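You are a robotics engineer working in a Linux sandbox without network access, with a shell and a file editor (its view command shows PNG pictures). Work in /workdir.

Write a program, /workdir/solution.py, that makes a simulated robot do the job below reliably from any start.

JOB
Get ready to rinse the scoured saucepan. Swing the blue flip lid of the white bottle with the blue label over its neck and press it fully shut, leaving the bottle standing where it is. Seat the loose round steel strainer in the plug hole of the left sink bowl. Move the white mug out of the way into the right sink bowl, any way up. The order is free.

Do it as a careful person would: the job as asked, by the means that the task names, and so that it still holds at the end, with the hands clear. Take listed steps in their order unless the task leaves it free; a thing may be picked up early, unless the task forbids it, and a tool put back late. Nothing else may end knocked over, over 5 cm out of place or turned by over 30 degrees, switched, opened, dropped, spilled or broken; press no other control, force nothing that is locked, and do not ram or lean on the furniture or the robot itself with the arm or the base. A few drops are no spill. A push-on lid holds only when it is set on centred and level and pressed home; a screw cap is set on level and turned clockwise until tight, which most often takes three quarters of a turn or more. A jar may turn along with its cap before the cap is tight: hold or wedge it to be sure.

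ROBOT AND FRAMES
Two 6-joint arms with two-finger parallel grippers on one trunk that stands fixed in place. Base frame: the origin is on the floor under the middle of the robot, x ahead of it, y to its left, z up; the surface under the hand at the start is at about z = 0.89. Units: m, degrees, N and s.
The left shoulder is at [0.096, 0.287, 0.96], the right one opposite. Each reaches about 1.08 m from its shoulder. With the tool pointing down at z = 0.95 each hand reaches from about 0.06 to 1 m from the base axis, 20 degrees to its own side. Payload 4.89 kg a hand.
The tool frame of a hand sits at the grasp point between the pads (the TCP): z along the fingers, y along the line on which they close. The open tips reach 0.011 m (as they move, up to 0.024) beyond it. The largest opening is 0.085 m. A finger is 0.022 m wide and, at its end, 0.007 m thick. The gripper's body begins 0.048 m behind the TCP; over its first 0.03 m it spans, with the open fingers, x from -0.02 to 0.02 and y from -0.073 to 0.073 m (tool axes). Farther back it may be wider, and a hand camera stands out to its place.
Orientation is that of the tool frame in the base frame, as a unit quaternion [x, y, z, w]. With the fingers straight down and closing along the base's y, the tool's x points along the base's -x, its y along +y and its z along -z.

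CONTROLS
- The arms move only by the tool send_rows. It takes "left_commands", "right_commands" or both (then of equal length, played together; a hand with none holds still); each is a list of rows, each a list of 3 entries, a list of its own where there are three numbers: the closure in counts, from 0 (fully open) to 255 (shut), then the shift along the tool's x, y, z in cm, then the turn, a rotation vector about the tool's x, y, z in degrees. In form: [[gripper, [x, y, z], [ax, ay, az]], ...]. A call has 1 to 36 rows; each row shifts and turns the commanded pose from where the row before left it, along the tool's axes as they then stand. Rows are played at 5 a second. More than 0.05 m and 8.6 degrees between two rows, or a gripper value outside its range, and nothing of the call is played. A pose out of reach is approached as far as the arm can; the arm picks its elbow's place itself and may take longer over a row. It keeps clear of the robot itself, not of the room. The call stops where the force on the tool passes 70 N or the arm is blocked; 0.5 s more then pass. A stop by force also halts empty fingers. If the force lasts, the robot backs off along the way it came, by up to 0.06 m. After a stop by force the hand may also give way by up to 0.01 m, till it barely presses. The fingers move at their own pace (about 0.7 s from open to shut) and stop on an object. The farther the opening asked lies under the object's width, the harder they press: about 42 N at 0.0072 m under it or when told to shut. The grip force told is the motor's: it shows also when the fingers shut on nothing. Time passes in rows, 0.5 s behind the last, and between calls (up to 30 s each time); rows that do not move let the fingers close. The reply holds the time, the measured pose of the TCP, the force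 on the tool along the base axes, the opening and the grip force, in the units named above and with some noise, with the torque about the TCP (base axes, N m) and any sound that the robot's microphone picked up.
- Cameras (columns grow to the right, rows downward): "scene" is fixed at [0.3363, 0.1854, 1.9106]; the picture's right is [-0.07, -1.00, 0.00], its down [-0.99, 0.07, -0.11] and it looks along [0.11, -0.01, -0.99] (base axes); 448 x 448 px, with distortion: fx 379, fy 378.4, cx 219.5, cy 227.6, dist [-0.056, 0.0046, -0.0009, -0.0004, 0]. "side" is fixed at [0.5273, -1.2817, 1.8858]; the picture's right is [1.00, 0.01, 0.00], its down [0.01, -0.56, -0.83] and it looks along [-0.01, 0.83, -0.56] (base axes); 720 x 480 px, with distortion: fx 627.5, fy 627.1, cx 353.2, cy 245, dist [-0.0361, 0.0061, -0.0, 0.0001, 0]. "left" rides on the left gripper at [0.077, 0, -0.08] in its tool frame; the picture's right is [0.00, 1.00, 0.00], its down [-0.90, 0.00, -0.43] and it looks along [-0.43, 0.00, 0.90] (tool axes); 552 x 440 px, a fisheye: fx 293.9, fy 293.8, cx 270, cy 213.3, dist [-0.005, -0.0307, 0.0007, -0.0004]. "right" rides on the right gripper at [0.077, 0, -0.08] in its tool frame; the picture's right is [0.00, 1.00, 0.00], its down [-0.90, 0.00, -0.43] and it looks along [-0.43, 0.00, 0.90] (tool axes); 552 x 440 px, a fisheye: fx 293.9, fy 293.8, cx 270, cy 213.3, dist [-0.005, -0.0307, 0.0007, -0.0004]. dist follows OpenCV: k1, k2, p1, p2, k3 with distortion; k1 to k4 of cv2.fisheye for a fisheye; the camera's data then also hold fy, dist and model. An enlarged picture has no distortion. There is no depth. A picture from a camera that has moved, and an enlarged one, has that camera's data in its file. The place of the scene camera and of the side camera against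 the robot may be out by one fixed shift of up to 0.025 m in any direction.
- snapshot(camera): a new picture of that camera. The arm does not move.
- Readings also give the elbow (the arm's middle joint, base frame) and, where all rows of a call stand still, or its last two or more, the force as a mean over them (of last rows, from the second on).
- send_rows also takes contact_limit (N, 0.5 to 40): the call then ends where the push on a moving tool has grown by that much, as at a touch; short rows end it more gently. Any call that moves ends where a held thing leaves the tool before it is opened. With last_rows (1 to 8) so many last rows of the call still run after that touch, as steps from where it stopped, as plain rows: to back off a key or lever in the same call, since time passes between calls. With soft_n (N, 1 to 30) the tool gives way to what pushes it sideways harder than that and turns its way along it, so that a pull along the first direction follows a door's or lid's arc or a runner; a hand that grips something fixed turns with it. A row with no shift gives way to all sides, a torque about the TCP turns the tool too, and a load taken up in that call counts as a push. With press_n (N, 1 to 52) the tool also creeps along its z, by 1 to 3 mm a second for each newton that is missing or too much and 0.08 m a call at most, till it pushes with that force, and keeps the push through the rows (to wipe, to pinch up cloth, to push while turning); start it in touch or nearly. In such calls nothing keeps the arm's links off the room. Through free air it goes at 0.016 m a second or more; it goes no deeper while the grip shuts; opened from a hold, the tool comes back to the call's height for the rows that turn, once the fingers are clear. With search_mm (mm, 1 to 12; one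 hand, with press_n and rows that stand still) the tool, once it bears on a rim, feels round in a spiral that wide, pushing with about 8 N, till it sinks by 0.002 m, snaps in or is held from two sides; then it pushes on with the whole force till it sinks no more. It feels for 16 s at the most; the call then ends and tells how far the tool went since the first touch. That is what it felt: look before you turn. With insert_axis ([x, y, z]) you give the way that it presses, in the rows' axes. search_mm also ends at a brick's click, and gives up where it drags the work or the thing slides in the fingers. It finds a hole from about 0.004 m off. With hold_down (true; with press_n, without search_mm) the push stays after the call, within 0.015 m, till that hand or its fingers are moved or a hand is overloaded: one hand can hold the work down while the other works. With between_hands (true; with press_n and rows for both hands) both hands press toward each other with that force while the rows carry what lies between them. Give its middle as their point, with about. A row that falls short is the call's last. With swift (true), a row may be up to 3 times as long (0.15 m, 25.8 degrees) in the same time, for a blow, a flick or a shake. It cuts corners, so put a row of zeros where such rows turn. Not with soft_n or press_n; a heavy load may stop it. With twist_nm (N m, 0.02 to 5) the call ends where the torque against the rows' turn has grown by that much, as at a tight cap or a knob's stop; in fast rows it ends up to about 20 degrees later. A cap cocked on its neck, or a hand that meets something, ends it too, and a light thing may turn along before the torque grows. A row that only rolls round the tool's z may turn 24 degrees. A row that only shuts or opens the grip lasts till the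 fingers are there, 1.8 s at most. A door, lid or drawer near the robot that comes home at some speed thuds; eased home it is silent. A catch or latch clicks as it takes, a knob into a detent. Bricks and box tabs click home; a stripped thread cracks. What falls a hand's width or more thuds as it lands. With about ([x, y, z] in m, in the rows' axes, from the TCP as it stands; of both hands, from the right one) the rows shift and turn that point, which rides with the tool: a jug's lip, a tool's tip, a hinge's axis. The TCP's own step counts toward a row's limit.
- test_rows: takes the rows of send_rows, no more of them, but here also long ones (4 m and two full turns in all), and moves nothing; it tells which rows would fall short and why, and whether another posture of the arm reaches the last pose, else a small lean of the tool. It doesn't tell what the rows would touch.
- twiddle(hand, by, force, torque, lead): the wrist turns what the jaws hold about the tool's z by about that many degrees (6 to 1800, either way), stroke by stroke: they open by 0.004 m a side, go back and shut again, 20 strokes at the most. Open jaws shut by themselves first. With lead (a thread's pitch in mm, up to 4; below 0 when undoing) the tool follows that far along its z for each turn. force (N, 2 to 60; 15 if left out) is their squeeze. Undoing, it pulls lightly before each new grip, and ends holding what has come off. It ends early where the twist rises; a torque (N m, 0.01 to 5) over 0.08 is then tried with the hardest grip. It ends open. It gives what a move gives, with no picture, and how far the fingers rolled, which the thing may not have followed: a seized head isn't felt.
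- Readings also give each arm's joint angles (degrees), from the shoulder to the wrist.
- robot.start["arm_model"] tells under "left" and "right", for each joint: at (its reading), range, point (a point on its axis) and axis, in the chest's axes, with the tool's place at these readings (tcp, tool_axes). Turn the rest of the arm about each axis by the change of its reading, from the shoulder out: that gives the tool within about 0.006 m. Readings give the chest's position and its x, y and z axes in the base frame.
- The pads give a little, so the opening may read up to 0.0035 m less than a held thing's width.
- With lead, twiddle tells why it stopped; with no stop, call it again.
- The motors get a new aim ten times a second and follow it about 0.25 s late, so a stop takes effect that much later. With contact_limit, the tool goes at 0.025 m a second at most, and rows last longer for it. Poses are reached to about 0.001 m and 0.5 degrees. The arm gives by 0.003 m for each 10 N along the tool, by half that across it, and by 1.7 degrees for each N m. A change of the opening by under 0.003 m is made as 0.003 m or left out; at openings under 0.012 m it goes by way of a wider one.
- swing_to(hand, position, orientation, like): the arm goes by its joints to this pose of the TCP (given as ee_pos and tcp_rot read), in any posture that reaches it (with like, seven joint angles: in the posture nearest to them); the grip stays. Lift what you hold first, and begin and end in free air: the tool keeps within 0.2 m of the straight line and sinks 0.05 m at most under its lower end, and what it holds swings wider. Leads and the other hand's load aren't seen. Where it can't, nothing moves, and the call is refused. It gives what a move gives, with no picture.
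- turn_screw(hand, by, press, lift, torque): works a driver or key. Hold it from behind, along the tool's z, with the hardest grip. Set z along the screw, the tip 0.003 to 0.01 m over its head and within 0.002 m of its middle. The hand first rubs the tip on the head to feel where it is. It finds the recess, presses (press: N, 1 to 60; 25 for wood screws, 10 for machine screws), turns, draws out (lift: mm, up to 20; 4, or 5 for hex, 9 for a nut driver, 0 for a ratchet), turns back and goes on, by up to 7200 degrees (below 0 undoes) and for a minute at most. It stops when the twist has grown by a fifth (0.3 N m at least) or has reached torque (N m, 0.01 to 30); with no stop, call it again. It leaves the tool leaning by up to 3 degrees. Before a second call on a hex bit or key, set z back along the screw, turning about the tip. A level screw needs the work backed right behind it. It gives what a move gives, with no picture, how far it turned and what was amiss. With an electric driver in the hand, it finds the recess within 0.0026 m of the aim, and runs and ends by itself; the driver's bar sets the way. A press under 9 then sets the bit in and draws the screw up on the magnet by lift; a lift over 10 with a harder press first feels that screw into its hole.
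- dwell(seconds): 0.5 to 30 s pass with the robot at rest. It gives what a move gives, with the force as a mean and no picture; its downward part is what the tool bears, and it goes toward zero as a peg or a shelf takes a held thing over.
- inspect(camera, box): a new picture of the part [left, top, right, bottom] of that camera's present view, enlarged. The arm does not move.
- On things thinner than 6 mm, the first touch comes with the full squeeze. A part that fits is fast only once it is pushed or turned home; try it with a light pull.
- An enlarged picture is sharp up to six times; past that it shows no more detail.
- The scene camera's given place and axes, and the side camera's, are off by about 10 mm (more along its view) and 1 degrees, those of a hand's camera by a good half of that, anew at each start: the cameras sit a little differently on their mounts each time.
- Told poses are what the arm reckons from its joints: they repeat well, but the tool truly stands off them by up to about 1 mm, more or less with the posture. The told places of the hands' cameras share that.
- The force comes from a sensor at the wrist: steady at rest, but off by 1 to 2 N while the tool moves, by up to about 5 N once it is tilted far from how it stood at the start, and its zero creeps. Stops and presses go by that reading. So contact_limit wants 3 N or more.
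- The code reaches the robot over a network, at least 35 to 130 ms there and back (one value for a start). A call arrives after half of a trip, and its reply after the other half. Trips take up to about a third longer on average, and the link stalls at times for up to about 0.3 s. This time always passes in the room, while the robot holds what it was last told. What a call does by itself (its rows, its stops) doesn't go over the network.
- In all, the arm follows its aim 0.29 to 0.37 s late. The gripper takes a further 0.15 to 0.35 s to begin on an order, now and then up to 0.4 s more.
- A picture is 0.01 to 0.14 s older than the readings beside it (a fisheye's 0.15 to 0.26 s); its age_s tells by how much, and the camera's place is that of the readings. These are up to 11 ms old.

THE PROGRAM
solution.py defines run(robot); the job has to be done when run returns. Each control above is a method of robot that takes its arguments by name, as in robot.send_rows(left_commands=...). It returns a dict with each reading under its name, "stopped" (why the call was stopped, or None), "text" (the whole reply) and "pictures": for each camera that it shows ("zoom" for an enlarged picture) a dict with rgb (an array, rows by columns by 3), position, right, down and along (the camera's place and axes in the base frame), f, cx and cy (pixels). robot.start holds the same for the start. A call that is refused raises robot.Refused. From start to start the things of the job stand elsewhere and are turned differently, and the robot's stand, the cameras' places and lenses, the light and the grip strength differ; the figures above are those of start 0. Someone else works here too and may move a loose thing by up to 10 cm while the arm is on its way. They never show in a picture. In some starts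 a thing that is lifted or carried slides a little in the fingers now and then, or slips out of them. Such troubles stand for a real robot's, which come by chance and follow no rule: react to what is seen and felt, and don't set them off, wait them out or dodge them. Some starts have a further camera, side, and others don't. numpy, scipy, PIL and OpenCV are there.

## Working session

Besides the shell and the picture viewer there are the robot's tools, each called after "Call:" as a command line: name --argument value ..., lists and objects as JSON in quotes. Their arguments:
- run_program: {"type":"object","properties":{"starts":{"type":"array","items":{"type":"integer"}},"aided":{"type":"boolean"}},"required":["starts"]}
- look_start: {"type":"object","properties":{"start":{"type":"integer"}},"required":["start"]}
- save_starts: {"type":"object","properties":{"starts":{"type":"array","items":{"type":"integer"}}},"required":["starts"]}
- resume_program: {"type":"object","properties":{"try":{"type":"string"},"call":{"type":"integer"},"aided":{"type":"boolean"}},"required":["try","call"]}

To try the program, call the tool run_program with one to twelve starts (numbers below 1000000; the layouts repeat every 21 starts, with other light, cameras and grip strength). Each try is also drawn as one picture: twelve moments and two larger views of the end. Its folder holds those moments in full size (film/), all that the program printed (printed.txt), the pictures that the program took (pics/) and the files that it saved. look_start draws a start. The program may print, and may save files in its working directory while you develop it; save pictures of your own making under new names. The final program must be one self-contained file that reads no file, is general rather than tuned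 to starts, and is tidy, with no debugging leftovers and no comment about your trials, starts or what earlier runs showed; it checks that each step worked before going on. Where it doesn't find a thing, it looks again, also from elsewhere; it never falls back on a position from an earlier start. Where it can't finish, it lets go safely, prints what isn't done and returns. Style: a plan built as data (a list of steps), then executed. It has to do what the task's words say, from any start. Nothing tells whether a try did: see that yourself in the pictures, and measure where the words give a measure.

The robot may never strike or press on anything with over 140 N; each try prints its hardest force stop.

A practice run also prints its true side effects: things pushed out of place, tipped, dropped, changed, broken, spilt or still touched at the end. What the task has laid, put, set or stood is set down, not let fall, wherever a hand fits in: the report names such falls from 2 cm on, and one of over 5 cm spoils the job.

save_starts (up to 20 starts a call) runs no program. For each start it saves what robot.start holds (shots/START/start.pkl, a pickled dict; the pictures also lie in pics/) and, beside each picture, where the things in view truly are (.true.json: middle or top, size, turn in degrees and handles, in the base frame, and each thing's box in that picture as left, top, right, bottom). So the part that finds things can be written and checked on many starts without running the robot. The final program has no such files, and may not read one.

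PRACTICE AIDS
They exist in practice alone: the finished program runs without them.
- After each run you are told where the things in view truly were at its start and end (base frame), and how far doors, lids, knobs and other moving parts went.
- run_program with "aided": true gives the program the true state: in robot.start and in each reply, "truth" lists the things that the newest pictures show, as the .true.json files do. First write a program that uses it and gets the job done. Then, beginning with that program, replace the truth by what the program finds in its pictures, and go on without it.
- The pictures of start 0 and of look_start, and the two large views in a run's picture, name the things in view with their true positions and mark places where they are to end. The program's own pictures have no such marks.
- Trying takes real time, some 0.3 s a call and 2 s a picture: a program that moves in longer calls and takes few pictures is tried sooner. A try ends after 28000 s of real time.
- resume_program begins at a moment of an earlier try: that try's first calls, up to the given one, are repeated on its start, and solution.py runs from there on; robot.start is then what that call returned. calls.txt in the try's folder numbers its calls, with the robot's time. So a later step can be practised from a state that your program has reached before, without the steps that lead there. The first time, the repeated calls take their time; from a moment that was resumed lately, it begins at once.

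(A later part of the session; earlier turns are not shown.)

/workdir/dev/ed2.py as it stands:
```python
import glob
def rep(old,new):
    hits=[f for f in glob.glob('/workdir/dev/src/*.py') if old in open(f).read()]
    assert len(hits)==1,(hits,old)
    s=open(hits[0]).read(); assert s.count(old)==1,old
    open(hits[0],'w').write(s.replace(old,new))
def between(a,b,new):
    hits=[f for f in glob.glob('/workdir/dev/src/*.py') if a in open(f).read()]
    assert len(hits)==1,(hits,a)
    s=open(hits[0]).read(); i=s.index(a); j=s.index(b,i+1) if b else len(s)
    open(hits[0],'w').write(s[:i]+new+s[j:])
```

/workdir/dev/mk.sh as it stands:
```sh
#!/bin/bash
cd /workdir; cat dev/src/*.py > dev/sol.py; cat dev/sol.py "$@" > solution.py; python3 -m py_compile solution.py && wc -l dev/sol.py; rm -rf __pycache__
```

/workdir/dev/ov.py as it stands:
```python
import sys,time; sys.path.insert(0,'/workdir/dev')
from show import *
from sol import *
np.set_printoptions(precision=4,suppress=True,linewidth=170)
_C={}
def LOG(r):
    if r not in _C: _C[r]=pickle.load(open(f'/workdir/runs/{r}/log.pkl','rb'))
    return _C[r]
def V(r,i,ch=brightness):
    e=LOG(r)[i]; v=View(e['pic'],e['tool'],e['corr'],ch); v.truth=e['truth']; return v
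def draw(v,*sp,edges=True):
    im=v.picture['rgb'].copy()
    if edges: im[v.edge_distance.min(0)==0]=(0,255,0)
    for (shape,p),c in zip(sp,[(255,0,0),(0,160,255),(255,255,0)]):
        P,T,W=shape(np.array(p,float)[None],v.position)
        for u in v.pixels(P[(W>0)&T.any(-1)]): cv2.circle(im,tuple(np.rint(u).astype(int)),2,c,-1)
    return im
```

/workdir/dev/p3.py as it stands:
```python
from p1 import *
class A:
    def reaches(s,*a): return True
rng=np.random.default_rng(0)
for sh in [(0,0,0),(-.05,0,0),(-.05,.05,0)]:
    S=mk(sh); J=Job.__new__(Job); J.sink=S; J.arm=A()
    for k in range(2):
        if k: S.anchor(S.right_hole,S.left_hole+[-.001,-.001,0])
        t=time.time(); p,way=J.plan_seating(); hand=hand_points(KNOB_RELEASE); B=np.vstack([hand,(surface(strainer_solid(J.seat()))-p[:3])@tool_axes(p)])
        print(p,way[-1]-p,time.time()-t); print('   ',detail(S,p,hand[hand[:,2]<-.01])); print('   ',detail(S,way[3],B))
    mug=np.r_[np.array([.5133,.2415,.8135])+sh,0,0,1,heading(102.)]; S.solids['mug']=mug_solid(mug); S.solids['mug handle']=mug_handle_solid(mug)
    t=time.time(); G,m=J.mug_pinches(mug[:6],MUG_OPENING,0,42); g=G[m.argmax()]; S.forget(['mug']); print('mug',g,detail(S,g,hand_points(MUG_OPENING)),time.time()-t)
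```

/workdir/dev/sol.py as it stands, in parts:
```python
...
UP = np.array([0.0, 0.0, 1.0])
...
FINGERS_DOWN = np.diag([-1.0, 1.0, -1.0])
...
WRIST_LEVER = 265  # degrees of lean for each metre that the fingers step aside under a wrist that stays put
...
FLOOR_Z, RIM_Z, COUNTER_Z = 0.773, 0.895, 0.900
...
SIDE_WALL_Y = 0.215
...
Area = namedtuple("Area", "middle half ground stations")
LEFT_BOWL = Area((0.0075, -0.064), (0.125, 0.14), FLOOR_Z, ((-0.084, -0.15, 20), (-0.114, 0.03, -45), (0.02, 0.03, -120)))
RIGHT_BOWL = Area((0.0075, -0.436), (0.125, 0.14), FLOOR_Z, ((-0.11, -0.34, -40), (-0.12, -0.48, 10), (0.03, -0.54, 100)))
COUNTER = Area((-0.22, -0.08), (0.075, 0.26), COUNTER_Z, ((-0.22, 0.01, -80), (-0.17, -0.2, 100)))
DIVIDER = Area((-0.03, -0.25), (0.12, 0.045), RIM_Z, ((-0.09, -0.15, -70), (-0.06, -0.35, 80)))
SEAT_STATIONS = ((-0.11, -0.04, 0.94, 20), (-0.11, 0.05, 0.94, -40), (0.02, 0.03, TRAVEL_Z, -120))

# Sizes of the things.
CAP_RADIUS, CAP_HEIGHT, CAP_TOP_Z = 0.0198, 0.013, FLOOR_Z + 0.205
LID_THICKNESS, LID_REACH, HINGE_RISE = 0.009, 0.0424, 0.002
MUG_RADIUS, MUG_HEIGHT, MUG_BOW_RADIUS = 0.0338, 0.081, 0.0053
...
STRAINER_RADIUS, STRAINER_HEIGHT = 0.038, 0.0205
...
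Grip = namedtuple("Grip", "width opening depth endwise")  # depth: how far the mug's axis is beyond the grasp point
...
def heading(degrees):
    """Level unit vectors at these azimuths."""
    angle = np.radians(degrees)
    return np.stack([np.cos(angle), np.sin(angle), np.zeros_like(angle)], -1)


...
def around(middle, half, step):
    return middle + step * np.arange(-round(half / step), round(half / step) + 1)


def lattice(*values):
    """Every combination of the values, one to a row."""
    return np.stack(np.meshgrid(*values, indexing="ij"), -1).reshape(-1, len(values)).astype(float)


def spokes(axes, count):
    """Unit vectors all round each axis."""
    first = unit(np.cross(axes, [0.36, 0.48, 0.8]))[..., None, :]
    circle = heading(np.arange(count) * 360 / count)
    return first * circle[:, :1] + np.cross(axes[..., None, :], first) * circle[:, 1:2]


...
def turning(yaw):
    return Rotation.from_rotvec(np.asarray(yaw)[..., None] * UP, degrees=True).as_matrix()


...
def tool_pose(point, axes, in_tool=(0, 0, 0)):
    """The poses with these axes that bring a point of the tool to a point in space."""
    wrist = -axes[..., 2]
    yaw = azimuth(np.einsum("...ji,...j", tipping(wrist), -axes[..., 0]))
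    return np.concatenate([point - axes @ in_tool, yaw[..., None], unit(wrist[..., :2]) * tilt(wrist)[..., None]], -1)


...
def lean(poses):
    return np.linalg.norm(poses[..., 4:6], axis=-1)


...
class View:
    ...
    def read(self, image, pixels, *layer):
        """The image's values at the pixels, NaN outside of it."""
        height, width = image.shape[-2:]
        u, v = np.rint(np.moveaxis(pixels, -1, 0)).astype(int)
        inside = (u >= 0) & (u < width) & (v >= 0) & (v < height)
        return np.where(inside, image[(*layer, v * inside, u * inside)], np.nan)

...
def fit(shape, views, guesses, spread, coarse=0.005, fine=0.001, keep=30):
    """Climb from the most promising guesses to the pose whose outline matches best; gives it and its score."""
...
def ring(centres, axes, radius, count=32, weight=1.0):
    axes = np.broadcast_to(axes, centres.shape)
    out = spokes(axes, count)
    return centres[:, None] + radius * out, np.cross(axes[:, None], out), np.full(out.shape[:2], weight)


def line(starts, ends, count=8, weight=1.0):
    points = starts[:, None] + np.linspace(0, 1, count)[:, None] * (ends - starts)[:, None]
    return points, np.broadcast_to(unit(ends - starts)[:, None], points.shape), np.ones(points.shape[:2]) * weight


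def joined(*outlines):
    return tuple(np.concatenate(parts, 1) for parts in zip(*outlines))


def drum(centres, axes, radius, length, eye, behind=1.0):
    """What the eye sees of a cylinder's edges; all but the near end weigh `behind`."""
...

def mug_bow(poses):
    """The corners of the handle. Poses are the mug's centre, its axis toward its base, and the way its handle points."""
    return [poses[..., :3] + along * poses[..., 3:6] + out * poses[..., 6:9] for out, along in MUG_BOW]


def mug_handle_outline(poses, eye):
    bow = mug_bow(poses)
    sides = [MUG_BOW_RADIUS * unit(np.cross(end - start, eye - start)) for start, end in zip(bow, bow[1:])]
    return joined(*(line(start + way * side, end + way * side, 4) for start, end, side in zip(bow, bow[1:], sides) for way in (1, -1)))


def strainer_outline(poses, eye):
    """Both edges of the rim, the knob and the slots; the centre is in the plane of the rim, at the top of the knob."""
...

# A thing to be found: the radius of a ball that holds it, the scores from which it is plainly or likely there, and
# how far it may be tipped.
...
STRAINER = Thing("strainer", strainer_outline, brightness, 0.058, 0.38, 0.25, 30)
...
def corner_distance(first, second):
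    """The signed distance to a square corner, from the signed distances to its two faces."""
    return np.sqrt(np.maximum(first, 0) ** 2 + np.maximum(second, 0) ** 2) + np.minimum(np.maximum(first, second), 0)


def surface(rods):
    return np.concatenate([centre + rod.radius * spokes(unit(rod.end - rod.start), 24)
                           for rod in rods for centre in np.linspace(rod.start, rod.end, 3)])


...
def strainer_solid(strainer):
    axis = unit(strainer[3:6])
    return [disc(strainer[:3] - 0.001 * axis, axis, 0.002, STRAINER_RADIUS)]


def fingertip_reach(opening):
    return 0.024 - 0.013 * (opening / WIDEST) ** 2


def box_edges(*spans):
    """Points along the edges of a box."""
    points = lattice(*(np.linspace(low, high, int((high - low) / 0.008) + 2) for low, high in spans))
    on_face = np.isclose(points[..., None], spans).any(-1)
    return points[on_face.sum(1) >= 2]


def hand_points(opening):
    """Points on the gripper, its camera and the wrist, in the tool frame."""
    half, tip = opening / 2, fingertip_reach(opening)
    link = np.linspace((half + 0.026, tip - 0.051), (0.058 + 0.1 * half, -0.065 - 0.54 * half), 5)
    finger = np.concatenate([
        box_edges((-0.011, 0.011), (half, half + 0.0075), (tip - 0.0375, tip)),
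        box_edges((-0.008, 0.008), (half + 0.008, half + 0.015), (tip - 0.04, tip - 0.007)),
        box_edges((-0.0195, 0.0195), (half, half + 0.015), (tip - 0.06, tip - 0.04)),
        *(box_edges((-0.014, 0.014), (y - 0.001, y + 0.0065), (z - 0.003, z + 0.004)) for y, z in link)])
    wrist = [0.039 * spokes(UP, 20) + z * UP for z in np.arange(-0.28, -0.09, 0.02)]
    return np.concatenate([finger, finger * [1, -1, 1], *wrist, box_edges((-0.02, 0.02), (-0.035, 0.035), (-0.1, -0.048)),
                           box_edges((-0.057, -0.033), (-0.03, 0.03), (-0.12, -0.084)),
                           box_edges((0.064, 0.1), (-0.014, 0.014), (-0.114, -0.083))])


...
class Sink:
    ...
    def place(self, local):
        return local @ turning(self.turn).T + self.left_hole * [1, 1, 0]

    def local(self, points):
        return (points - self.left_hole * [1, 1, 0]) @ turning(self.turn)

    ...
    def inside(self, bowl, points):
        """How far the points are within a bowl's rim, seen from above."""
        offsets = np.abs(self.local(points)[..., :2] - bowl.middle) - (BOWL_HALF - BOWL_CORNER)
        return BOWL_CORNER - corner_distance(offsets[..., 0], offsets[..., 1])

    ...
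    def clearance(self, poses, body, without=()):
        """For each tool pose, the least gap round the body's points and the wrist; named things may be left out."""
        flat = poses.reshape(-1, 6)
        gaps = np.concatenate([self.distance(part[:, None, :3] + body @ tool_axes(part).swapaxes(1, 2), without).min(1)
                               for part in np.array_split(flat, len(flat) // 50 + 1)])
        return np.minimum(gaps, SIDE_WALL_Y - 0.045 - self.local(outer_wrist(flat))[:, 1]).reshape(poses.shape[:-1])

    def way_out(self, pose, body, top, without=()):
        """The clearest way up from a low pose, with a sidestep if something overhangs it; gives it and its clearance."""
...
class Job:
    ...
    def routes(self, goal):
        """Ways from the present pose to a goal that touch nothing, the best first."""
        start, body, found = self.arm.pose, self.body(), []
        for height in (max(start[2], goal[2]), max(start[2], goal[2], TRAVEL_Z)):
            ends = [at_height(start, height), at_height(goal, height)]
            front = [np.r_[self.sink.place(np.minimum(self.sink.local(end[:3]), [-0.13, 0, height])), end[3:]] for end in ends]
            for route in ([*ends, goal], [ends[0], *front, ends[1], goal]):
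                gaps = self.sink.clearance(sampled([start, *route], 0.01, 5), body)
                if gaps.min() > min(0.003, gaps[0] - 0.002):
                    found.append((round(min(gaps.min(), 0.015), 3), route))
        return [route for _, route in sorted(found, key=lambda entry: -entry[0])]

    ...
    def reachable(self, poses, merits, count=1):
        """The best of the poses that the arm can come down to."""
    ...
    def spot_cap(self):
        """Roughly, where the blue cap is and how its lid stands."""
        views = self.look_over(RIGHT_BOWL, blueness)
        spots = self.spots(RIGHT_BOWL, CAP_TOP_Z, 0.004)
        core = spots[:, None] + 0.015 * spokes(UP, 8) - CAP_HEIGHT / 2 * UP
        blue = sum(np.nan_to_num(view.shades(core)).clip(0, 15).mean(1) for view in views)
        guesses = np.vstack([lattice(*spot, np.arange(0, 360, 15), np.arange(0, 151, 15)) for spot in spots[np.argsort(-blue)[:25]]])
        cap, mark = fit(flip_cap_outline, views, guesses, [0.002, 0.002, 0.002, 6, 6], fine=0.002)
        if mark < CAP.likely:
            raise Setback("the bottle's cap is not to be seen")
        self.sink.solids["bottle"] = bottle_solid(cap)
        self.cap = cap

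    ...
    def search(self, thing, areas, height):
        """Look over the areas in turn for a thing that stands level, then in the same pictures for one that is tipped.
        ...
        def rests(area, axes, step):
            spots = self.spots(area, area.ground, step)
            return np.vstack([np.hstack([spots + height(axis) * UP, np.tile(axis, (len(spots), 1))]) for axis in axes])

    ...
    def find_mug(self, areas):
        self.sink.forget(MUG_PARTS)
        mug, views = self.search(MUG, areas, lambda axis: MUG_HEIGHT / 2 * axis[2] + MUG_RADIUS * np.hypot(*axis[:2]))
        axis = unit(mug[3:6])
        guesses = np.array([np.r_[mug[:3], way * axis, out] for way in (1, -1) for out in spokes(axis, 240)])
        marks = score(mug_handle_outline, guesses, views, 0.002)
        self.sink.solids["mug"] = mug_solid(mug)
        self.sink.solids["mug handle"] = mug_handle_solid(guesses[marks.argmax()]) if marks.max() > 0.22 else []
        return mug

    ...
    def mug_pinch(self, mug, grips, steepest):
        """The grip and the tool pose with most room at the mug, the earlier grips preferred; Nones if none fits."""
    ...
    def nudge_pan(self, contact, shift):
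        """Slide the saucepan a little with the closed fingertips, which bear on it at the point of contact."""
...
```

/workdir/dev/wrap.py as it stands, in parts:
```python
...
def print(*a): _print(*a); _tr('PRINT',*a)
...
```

```bash
cd /workdir/dev; python3 - <<'E'
from ed2 import *
L=open('sol.py').read().split('\n')
def R(n,new,k=1): rep('\n'.join(L[n-1:n-1+k])+'\n',new.strip('\n')+'\n')
R(38,'''
LEFT_BOWL = Area((0.0075, -0.064), (0.125, 0.14), FLOOR_Z,
                 ((-0.084, -0.15, 20), (-0.114, 0.03, -45), (0.02, 0.03, -120)))
RIGHT_BOWL = Area((0.0075, -0.436), (0.125, 0.14), FLOOR_Z,
                  ((-0.11, -0.34, -40), (-0.12, -0.48, 10), (0.03, -0.54, 100)))
''',2)
R(211,'''
        distances = (self.read(self.edge_distance, pixels, k % self.DIRECTIONS)
                     for k in (direction, direction + self.DIRECTIONS // 2))
        along, across = (1 - (np.fmin(distance, reach) / reach) ** 2 for distance in distances)
''',2)
R(241,'''
    for tolerance, width, count in np.geomspace([coarse, 1, keep], [fine, 0.15 * fine / coarse, 1.5], 14):
        parents = poses[np.argsort(-marks)[:int(count)]]
''',4)
R(275,'''
    slant = np.linalg.norm(np.cross(near, sight), axis=1, keepdims=True) / radius
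    flanks = (line(middle - 0.85 * near, middle + 0.85 * near, 8, behind * visible.any(1, keepdims=True) * slant)
              for middle in (centres + side, centres - side))
    return joined(ring(centres + near, axes, radius), (far_points, far_tangents, behind * visible), *flanks)
''',3)
R(324,'''
    drums = (drum(centres, axes, CAP_RADIUS, length, eye) for centres, axes, length in parts)
    points, tangents, weights = joined(*drums)
''')
R(345,'''    """The handle's corners. Poses are the mug's centre, its axis toward its base, and the way its handle points."""''')
R(352,'''
    return joined(*(line(start + way * side, end + way * side, 4)
                    for start, end, side in zip(bow, bow[1:], sides) for way in (1, -1)))
''')
R(449,'''
    return np.concatenate([finger, finger * [1, -1, 1], *wrist,
                           box_edges((-0.02, 0.02), (-0.035, 0.035), (-0.1, -0.048)),
''')
R(501,'''
        taper = 0.1 * np.maximum(RIM_Z - z, 0)
        wall = np.maximum(self.inside(LEFT_BOWL, points), self.inside(RIGHT_BOWL, points)) - taper
''')
R(504,'''
        steel = corner_distance(np.maximum(hollow, drain), z - RIM_Z)
        nearest = np.minimum(steel, SIDE_WALL_Y - self.local(points)[..., 1])
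''')
R(518,'''
        """The clearest way up from a low pose, with a sidestep if something overhangs it, and its clearance."""
        options = lattice([0.009, 0.018, 0.03, 0.045], np.arange(0, 360, 22.5), [0, WRIST_LEVER])
        options = np.vstack([np.zeros(3), options])
''',2)
R(584,'''
            legs = [np.linalg.norm(np.linspace(start, end)[:, :3] - touched, axis=1).min()
                    for start, end in zip(corners, remaining)]
''')
R(632,'''        """Find the correction under which all sightings of a hole, in the camera's axes, agree; gives its place."""''')
R(678,'''
            front = [np.r_[self.sink.place(np.minimum(self.sink.local(end[:3]), [-0.13, 0, height])), end[3:]]
                     for end in ends]
''')
R(791,'''
        xs, ys = (around(middle, half, step) for middle, half in zip(area.middle, area.half))
        return self.sink.place(lattice(xs, ys, z))
''')
R(832,'''
        ahead = lattice(around(0.57, 0.2, 0.005), around(-0.1, 0.2, 0.005), FLOOR_Z)
        hole, mark = fit(hole_outline, [view], ahead, [0.003, 0.003, 0.005])
''')
R(840,'''
            radius = 0.1 if stations is high else 0.065
            views = self.views([(hole + offset, yaw) for offset, yaw in stations], hole, radius)
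''')
R(877,'''
        guesses = np.vstack([lattice(*spot, np.arange(0, 360, 15), np.arange(0, 151, 15))
                             for spot in spots[np.argsort(-blue)[:25]]])
''')
R(911,'''
        standoff = np.column_stack([np.full(len(angles), 0.007), 0.012 * np.maximum(angles / 90 - 2, -1)])
        arc = LID_REACH * heading(angles)[:, :2] + standoff
''')
R(915,'''
        sides = (np.tile(turning(cap[3] + side) @ FINGERS_DOWN, (len(tips), 1, 1)) for side in (90, -90))
        strokes = np.array([tool_pose(tips, axes, fingertip_reach(0) * UP) for axes in sides])
''',2)
R(947,'''        A tipped find has to show in new pictures too. `height` gives the centre's height over the ground for an axis.''')
R(961,'''
        axes = [heading(angle)[:2] @ [UP, out] for angle, count in ((0, 1), (25, 8), (50, 15), (70, 18), (90, 19))
                for out in spokes(UP, count) if angle < thing.steepest]
        finds = [(*fit(thing.outline, views, rests(area, axes, 0.008), freedom, 0.007, keep=60), views)
                 for area, views in looks]
''',3)
R(997,'''
            along = np.zeros(1) if grip.endwise else np.linspace(-0.028, 0.028, 6)
            across = axis[None] if grip.endwise else spokes(axis, 48)[:24]
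''')
R(1004,'''
            cost = 0.002 * rank + 0.15 * off_centre + 1.5e-4 * lean(poses) + 1e-5 * np.abs(poses[:, 3])
            options.append((grip, poses, room - cost))
''')
R(1009,'''
        """Set the fingertips on a mug that the jaws can't get round, and slide it to where there is room."""
        grips = [Grip(gap, gap, fingertip_reach(gap) + np.sqrt(MUG_RADIUS ** 2 - gap ** 2 / 4), False)
                 for gap in (0.045, 0.02, 0)]
        grip, touch = self.mug_pinch(mug, grips, 26)
''',3)
R(1035,'''        """The tool pose that sets the held mug on the right bowl's floor, clear of the bottle and the plug hole."""''')
R(1038,'''
        from_hole = np.linalg.norm((spots - self.sink.right_hole)[:, :2], axis=1)
        spots = spots[(self.sink.inside(RIGHT_BOWL, spots) > 0.075) & (from_hole > 0.095)]
''')
R(1098,'''        strainer, _ = self.search(STRAINER, [LEFT_BOWL, COUNTER, DIVIDER, RIGHT_BOWL], strainer_rest_height)''',2)
rep('lambda axis: MUG_HEIGHT / 2 * axis[2] + MUG_RADIUS * np.hypot(*axis[:2]))','mug_rest_height)')
rep('''def mug_bow(poses):''','''def mug_rest_height(axis):
    return MUG_HEIGHT / 2 * axis[2] + MUG_RADIUS * np.hypot(*axis[:2])


def mug_bow(poses):''')
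rep('''# A thing to be found''','''def strainer_rest_height(axis):
    return np.hypot(STRAINER_HEIGHT * axis[2], STRAINER_RADIUS * np.hypot(*axis[:2]))


# A thing to be found''')
R(1110,'''
        merits = self.merits(poses, hand_points(0), 0.006, rises=(0, 0.03, 0.06, 0.1))
        start = self.reachable(poses, merits - 1e-4 * lean(poses))[0]
''')
R(1131,'''
            flank = centre + 0.16 * heading(pan[2]) - 0.0105 * aside + 0.015 * UP
            self.nudge_pan(flank, 1.25 * (overhang + 0.008) * aside)
''')
R(1137,'''        """The tool pose that holds the strainer in its seat with most room round the hand, and the way out of it."""''')
R(1140,'''
        alone = surface(strainer_solid(np.r_[0, 0, 0, -UP]))
        aside = self.sink.way_out(upright, alone, RIM_Z, ["strainer"])[0][-2] - upright
''')
R(1174,'''
        view = self.camera.view(knob, STRAINER.extent)
        strainer, mark = fit(strainer_outline, [view], guesses, [0.001, 0.001, 0.001, 0.05, 0.05, 0], 0.002, 0.0006)
''')
E
./mk.sh; awk 'length>120{print FNR": "$0}' sol.py; grep -n -A14 "^def fit" sol.py; cd ..; python3 dev/p3.py | cut -c1-150 | head -7; cd dev; python3 - <<'E'
from ov import *
vs=[V('018_start19',i) for i in (21,22,23)]
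print(fit(mug_outline,vs,np.tile([0.5387,0.2084,0.8087,-0.7569,0.7474,0],(10,1)),[.002,.002,.002,.03,.03,.03]))
E
```

```text
1284 dev/sol.py
240:def fit(shape, views, guesses, spread, coarse=0.005, fine=0.001, keep=30):
241-    """Climb from the most promising guesses to the pose whose outline matches best; gives it and its score."""
242-    random = np.random.default_rng(0)
243-    poses, marks = guesses, score(shape, guesses, views, coarse)
244-    for tolerance, width, count in np.geomspace([coarse, 1, keep], [fine, 0.15 * fine / coarse, 1.5], 14):
245-        parents = poses[np.argsort(-marks)[:int(count)]]
246-        steps = random.normal(size=(len(parents), max(30, 200 // len(parents)), poses.shape[1])) * spread * width
247-        steps[:, 0] = 0
248-        brood = parents[:, None] + steps
249-        marks = score(shape, brood.reshape(-1, poses.shape[1]), views, tolerance).reshape(brood.shape[:2])
250-        poses, marks = brood[np.arange(len(brood)), marks.argmax(1)], marks.max(1)
251-    return poses[marks.argmax()], marks.max()
252-
253-
254-def ring(centres, axes, radius, count=32, weight=1.0):
[  0.5809   0.3883   0.7833  40.2268 -12.2834  13.0586] [ 0.0069  0.0166  0.1767  0.     -1.8254 -4.4069] 3.4178125858306885
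    wall 6.4 [0 0 0]  pan0 6.5 [ 14 -65 -66]  pan2 7.4 [ 20 -24 -23]  bowl 12.2 [  8  24 -10]
    wall 7.3 [0 0 0]  glass1 8.0 [-32 -19  23]  glass0 10.5 [-32 -19  23]  pan2 11.8 [38  1 13]
[  0.5798   0.3872   0.7833  41.6193 -12.6857  12.7886] [ 0.0069  0.0166  0.1767  0.     -1.8254 -4.4069] 3.318660020828247
    pan0 6.2 [ 14 -65 -66]  pan2 6.2 [ 20 -24 -23]  wall 6.7 [0 0 0]  bowl 12.2 [  8  24 -10]
    wall 7.7 [0 0 0]  glass1 9.3 [-32 -19  23]  pan2 10.6 [38  2 13]  glass0 11.8 [-32 -19  23]
(array([ 0.5388,  0.2087,  0.8096, -0.7687,  0.7566,  0.002 ]), np.float64(0.5900464617432987))Traceback (most recent call last):
  File "/workdir/dev/p3.py", line 12, in <module>
    t=time.time(); G,m=J.mug_pinches(mug[:6],MUG_OPENING,0,42); g=G[m.argmax()]; S.forget(['mug']); print('mug',g,detail(S,g,hand_points(MUG_OPENING)),time.time()-t)
                       ^^^^^^^^^^^^^
AttributeError: 'Job' object has no attribute 'mug_pinches'. Did you mean: 'mug_pinch'?
```

```bash
cd /workdir; dev/mk.sh; cmp solution.py dev/sol.py && echo clean; grep -n "truth\|open(\|pickle" solution.py; ls runs | sed 's/.*start//' | sort -n | uniq | tr '\n' ' '; echo; ls shots | sort -n | tr '\n' ' '
```

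```text
1284 dev/sol.py
clean
0 1 2 3 4 5 6 7 8 9 10 11 12 13 14 15 16 17 18 19 20 21 22 23 24 25 26 27 28 29 30 31 32 33 34 35 
0 1 2 3 4 5 6 7 8 9 10 11 12 13 14 15 16 17 18 19 20 21 22 23 
```

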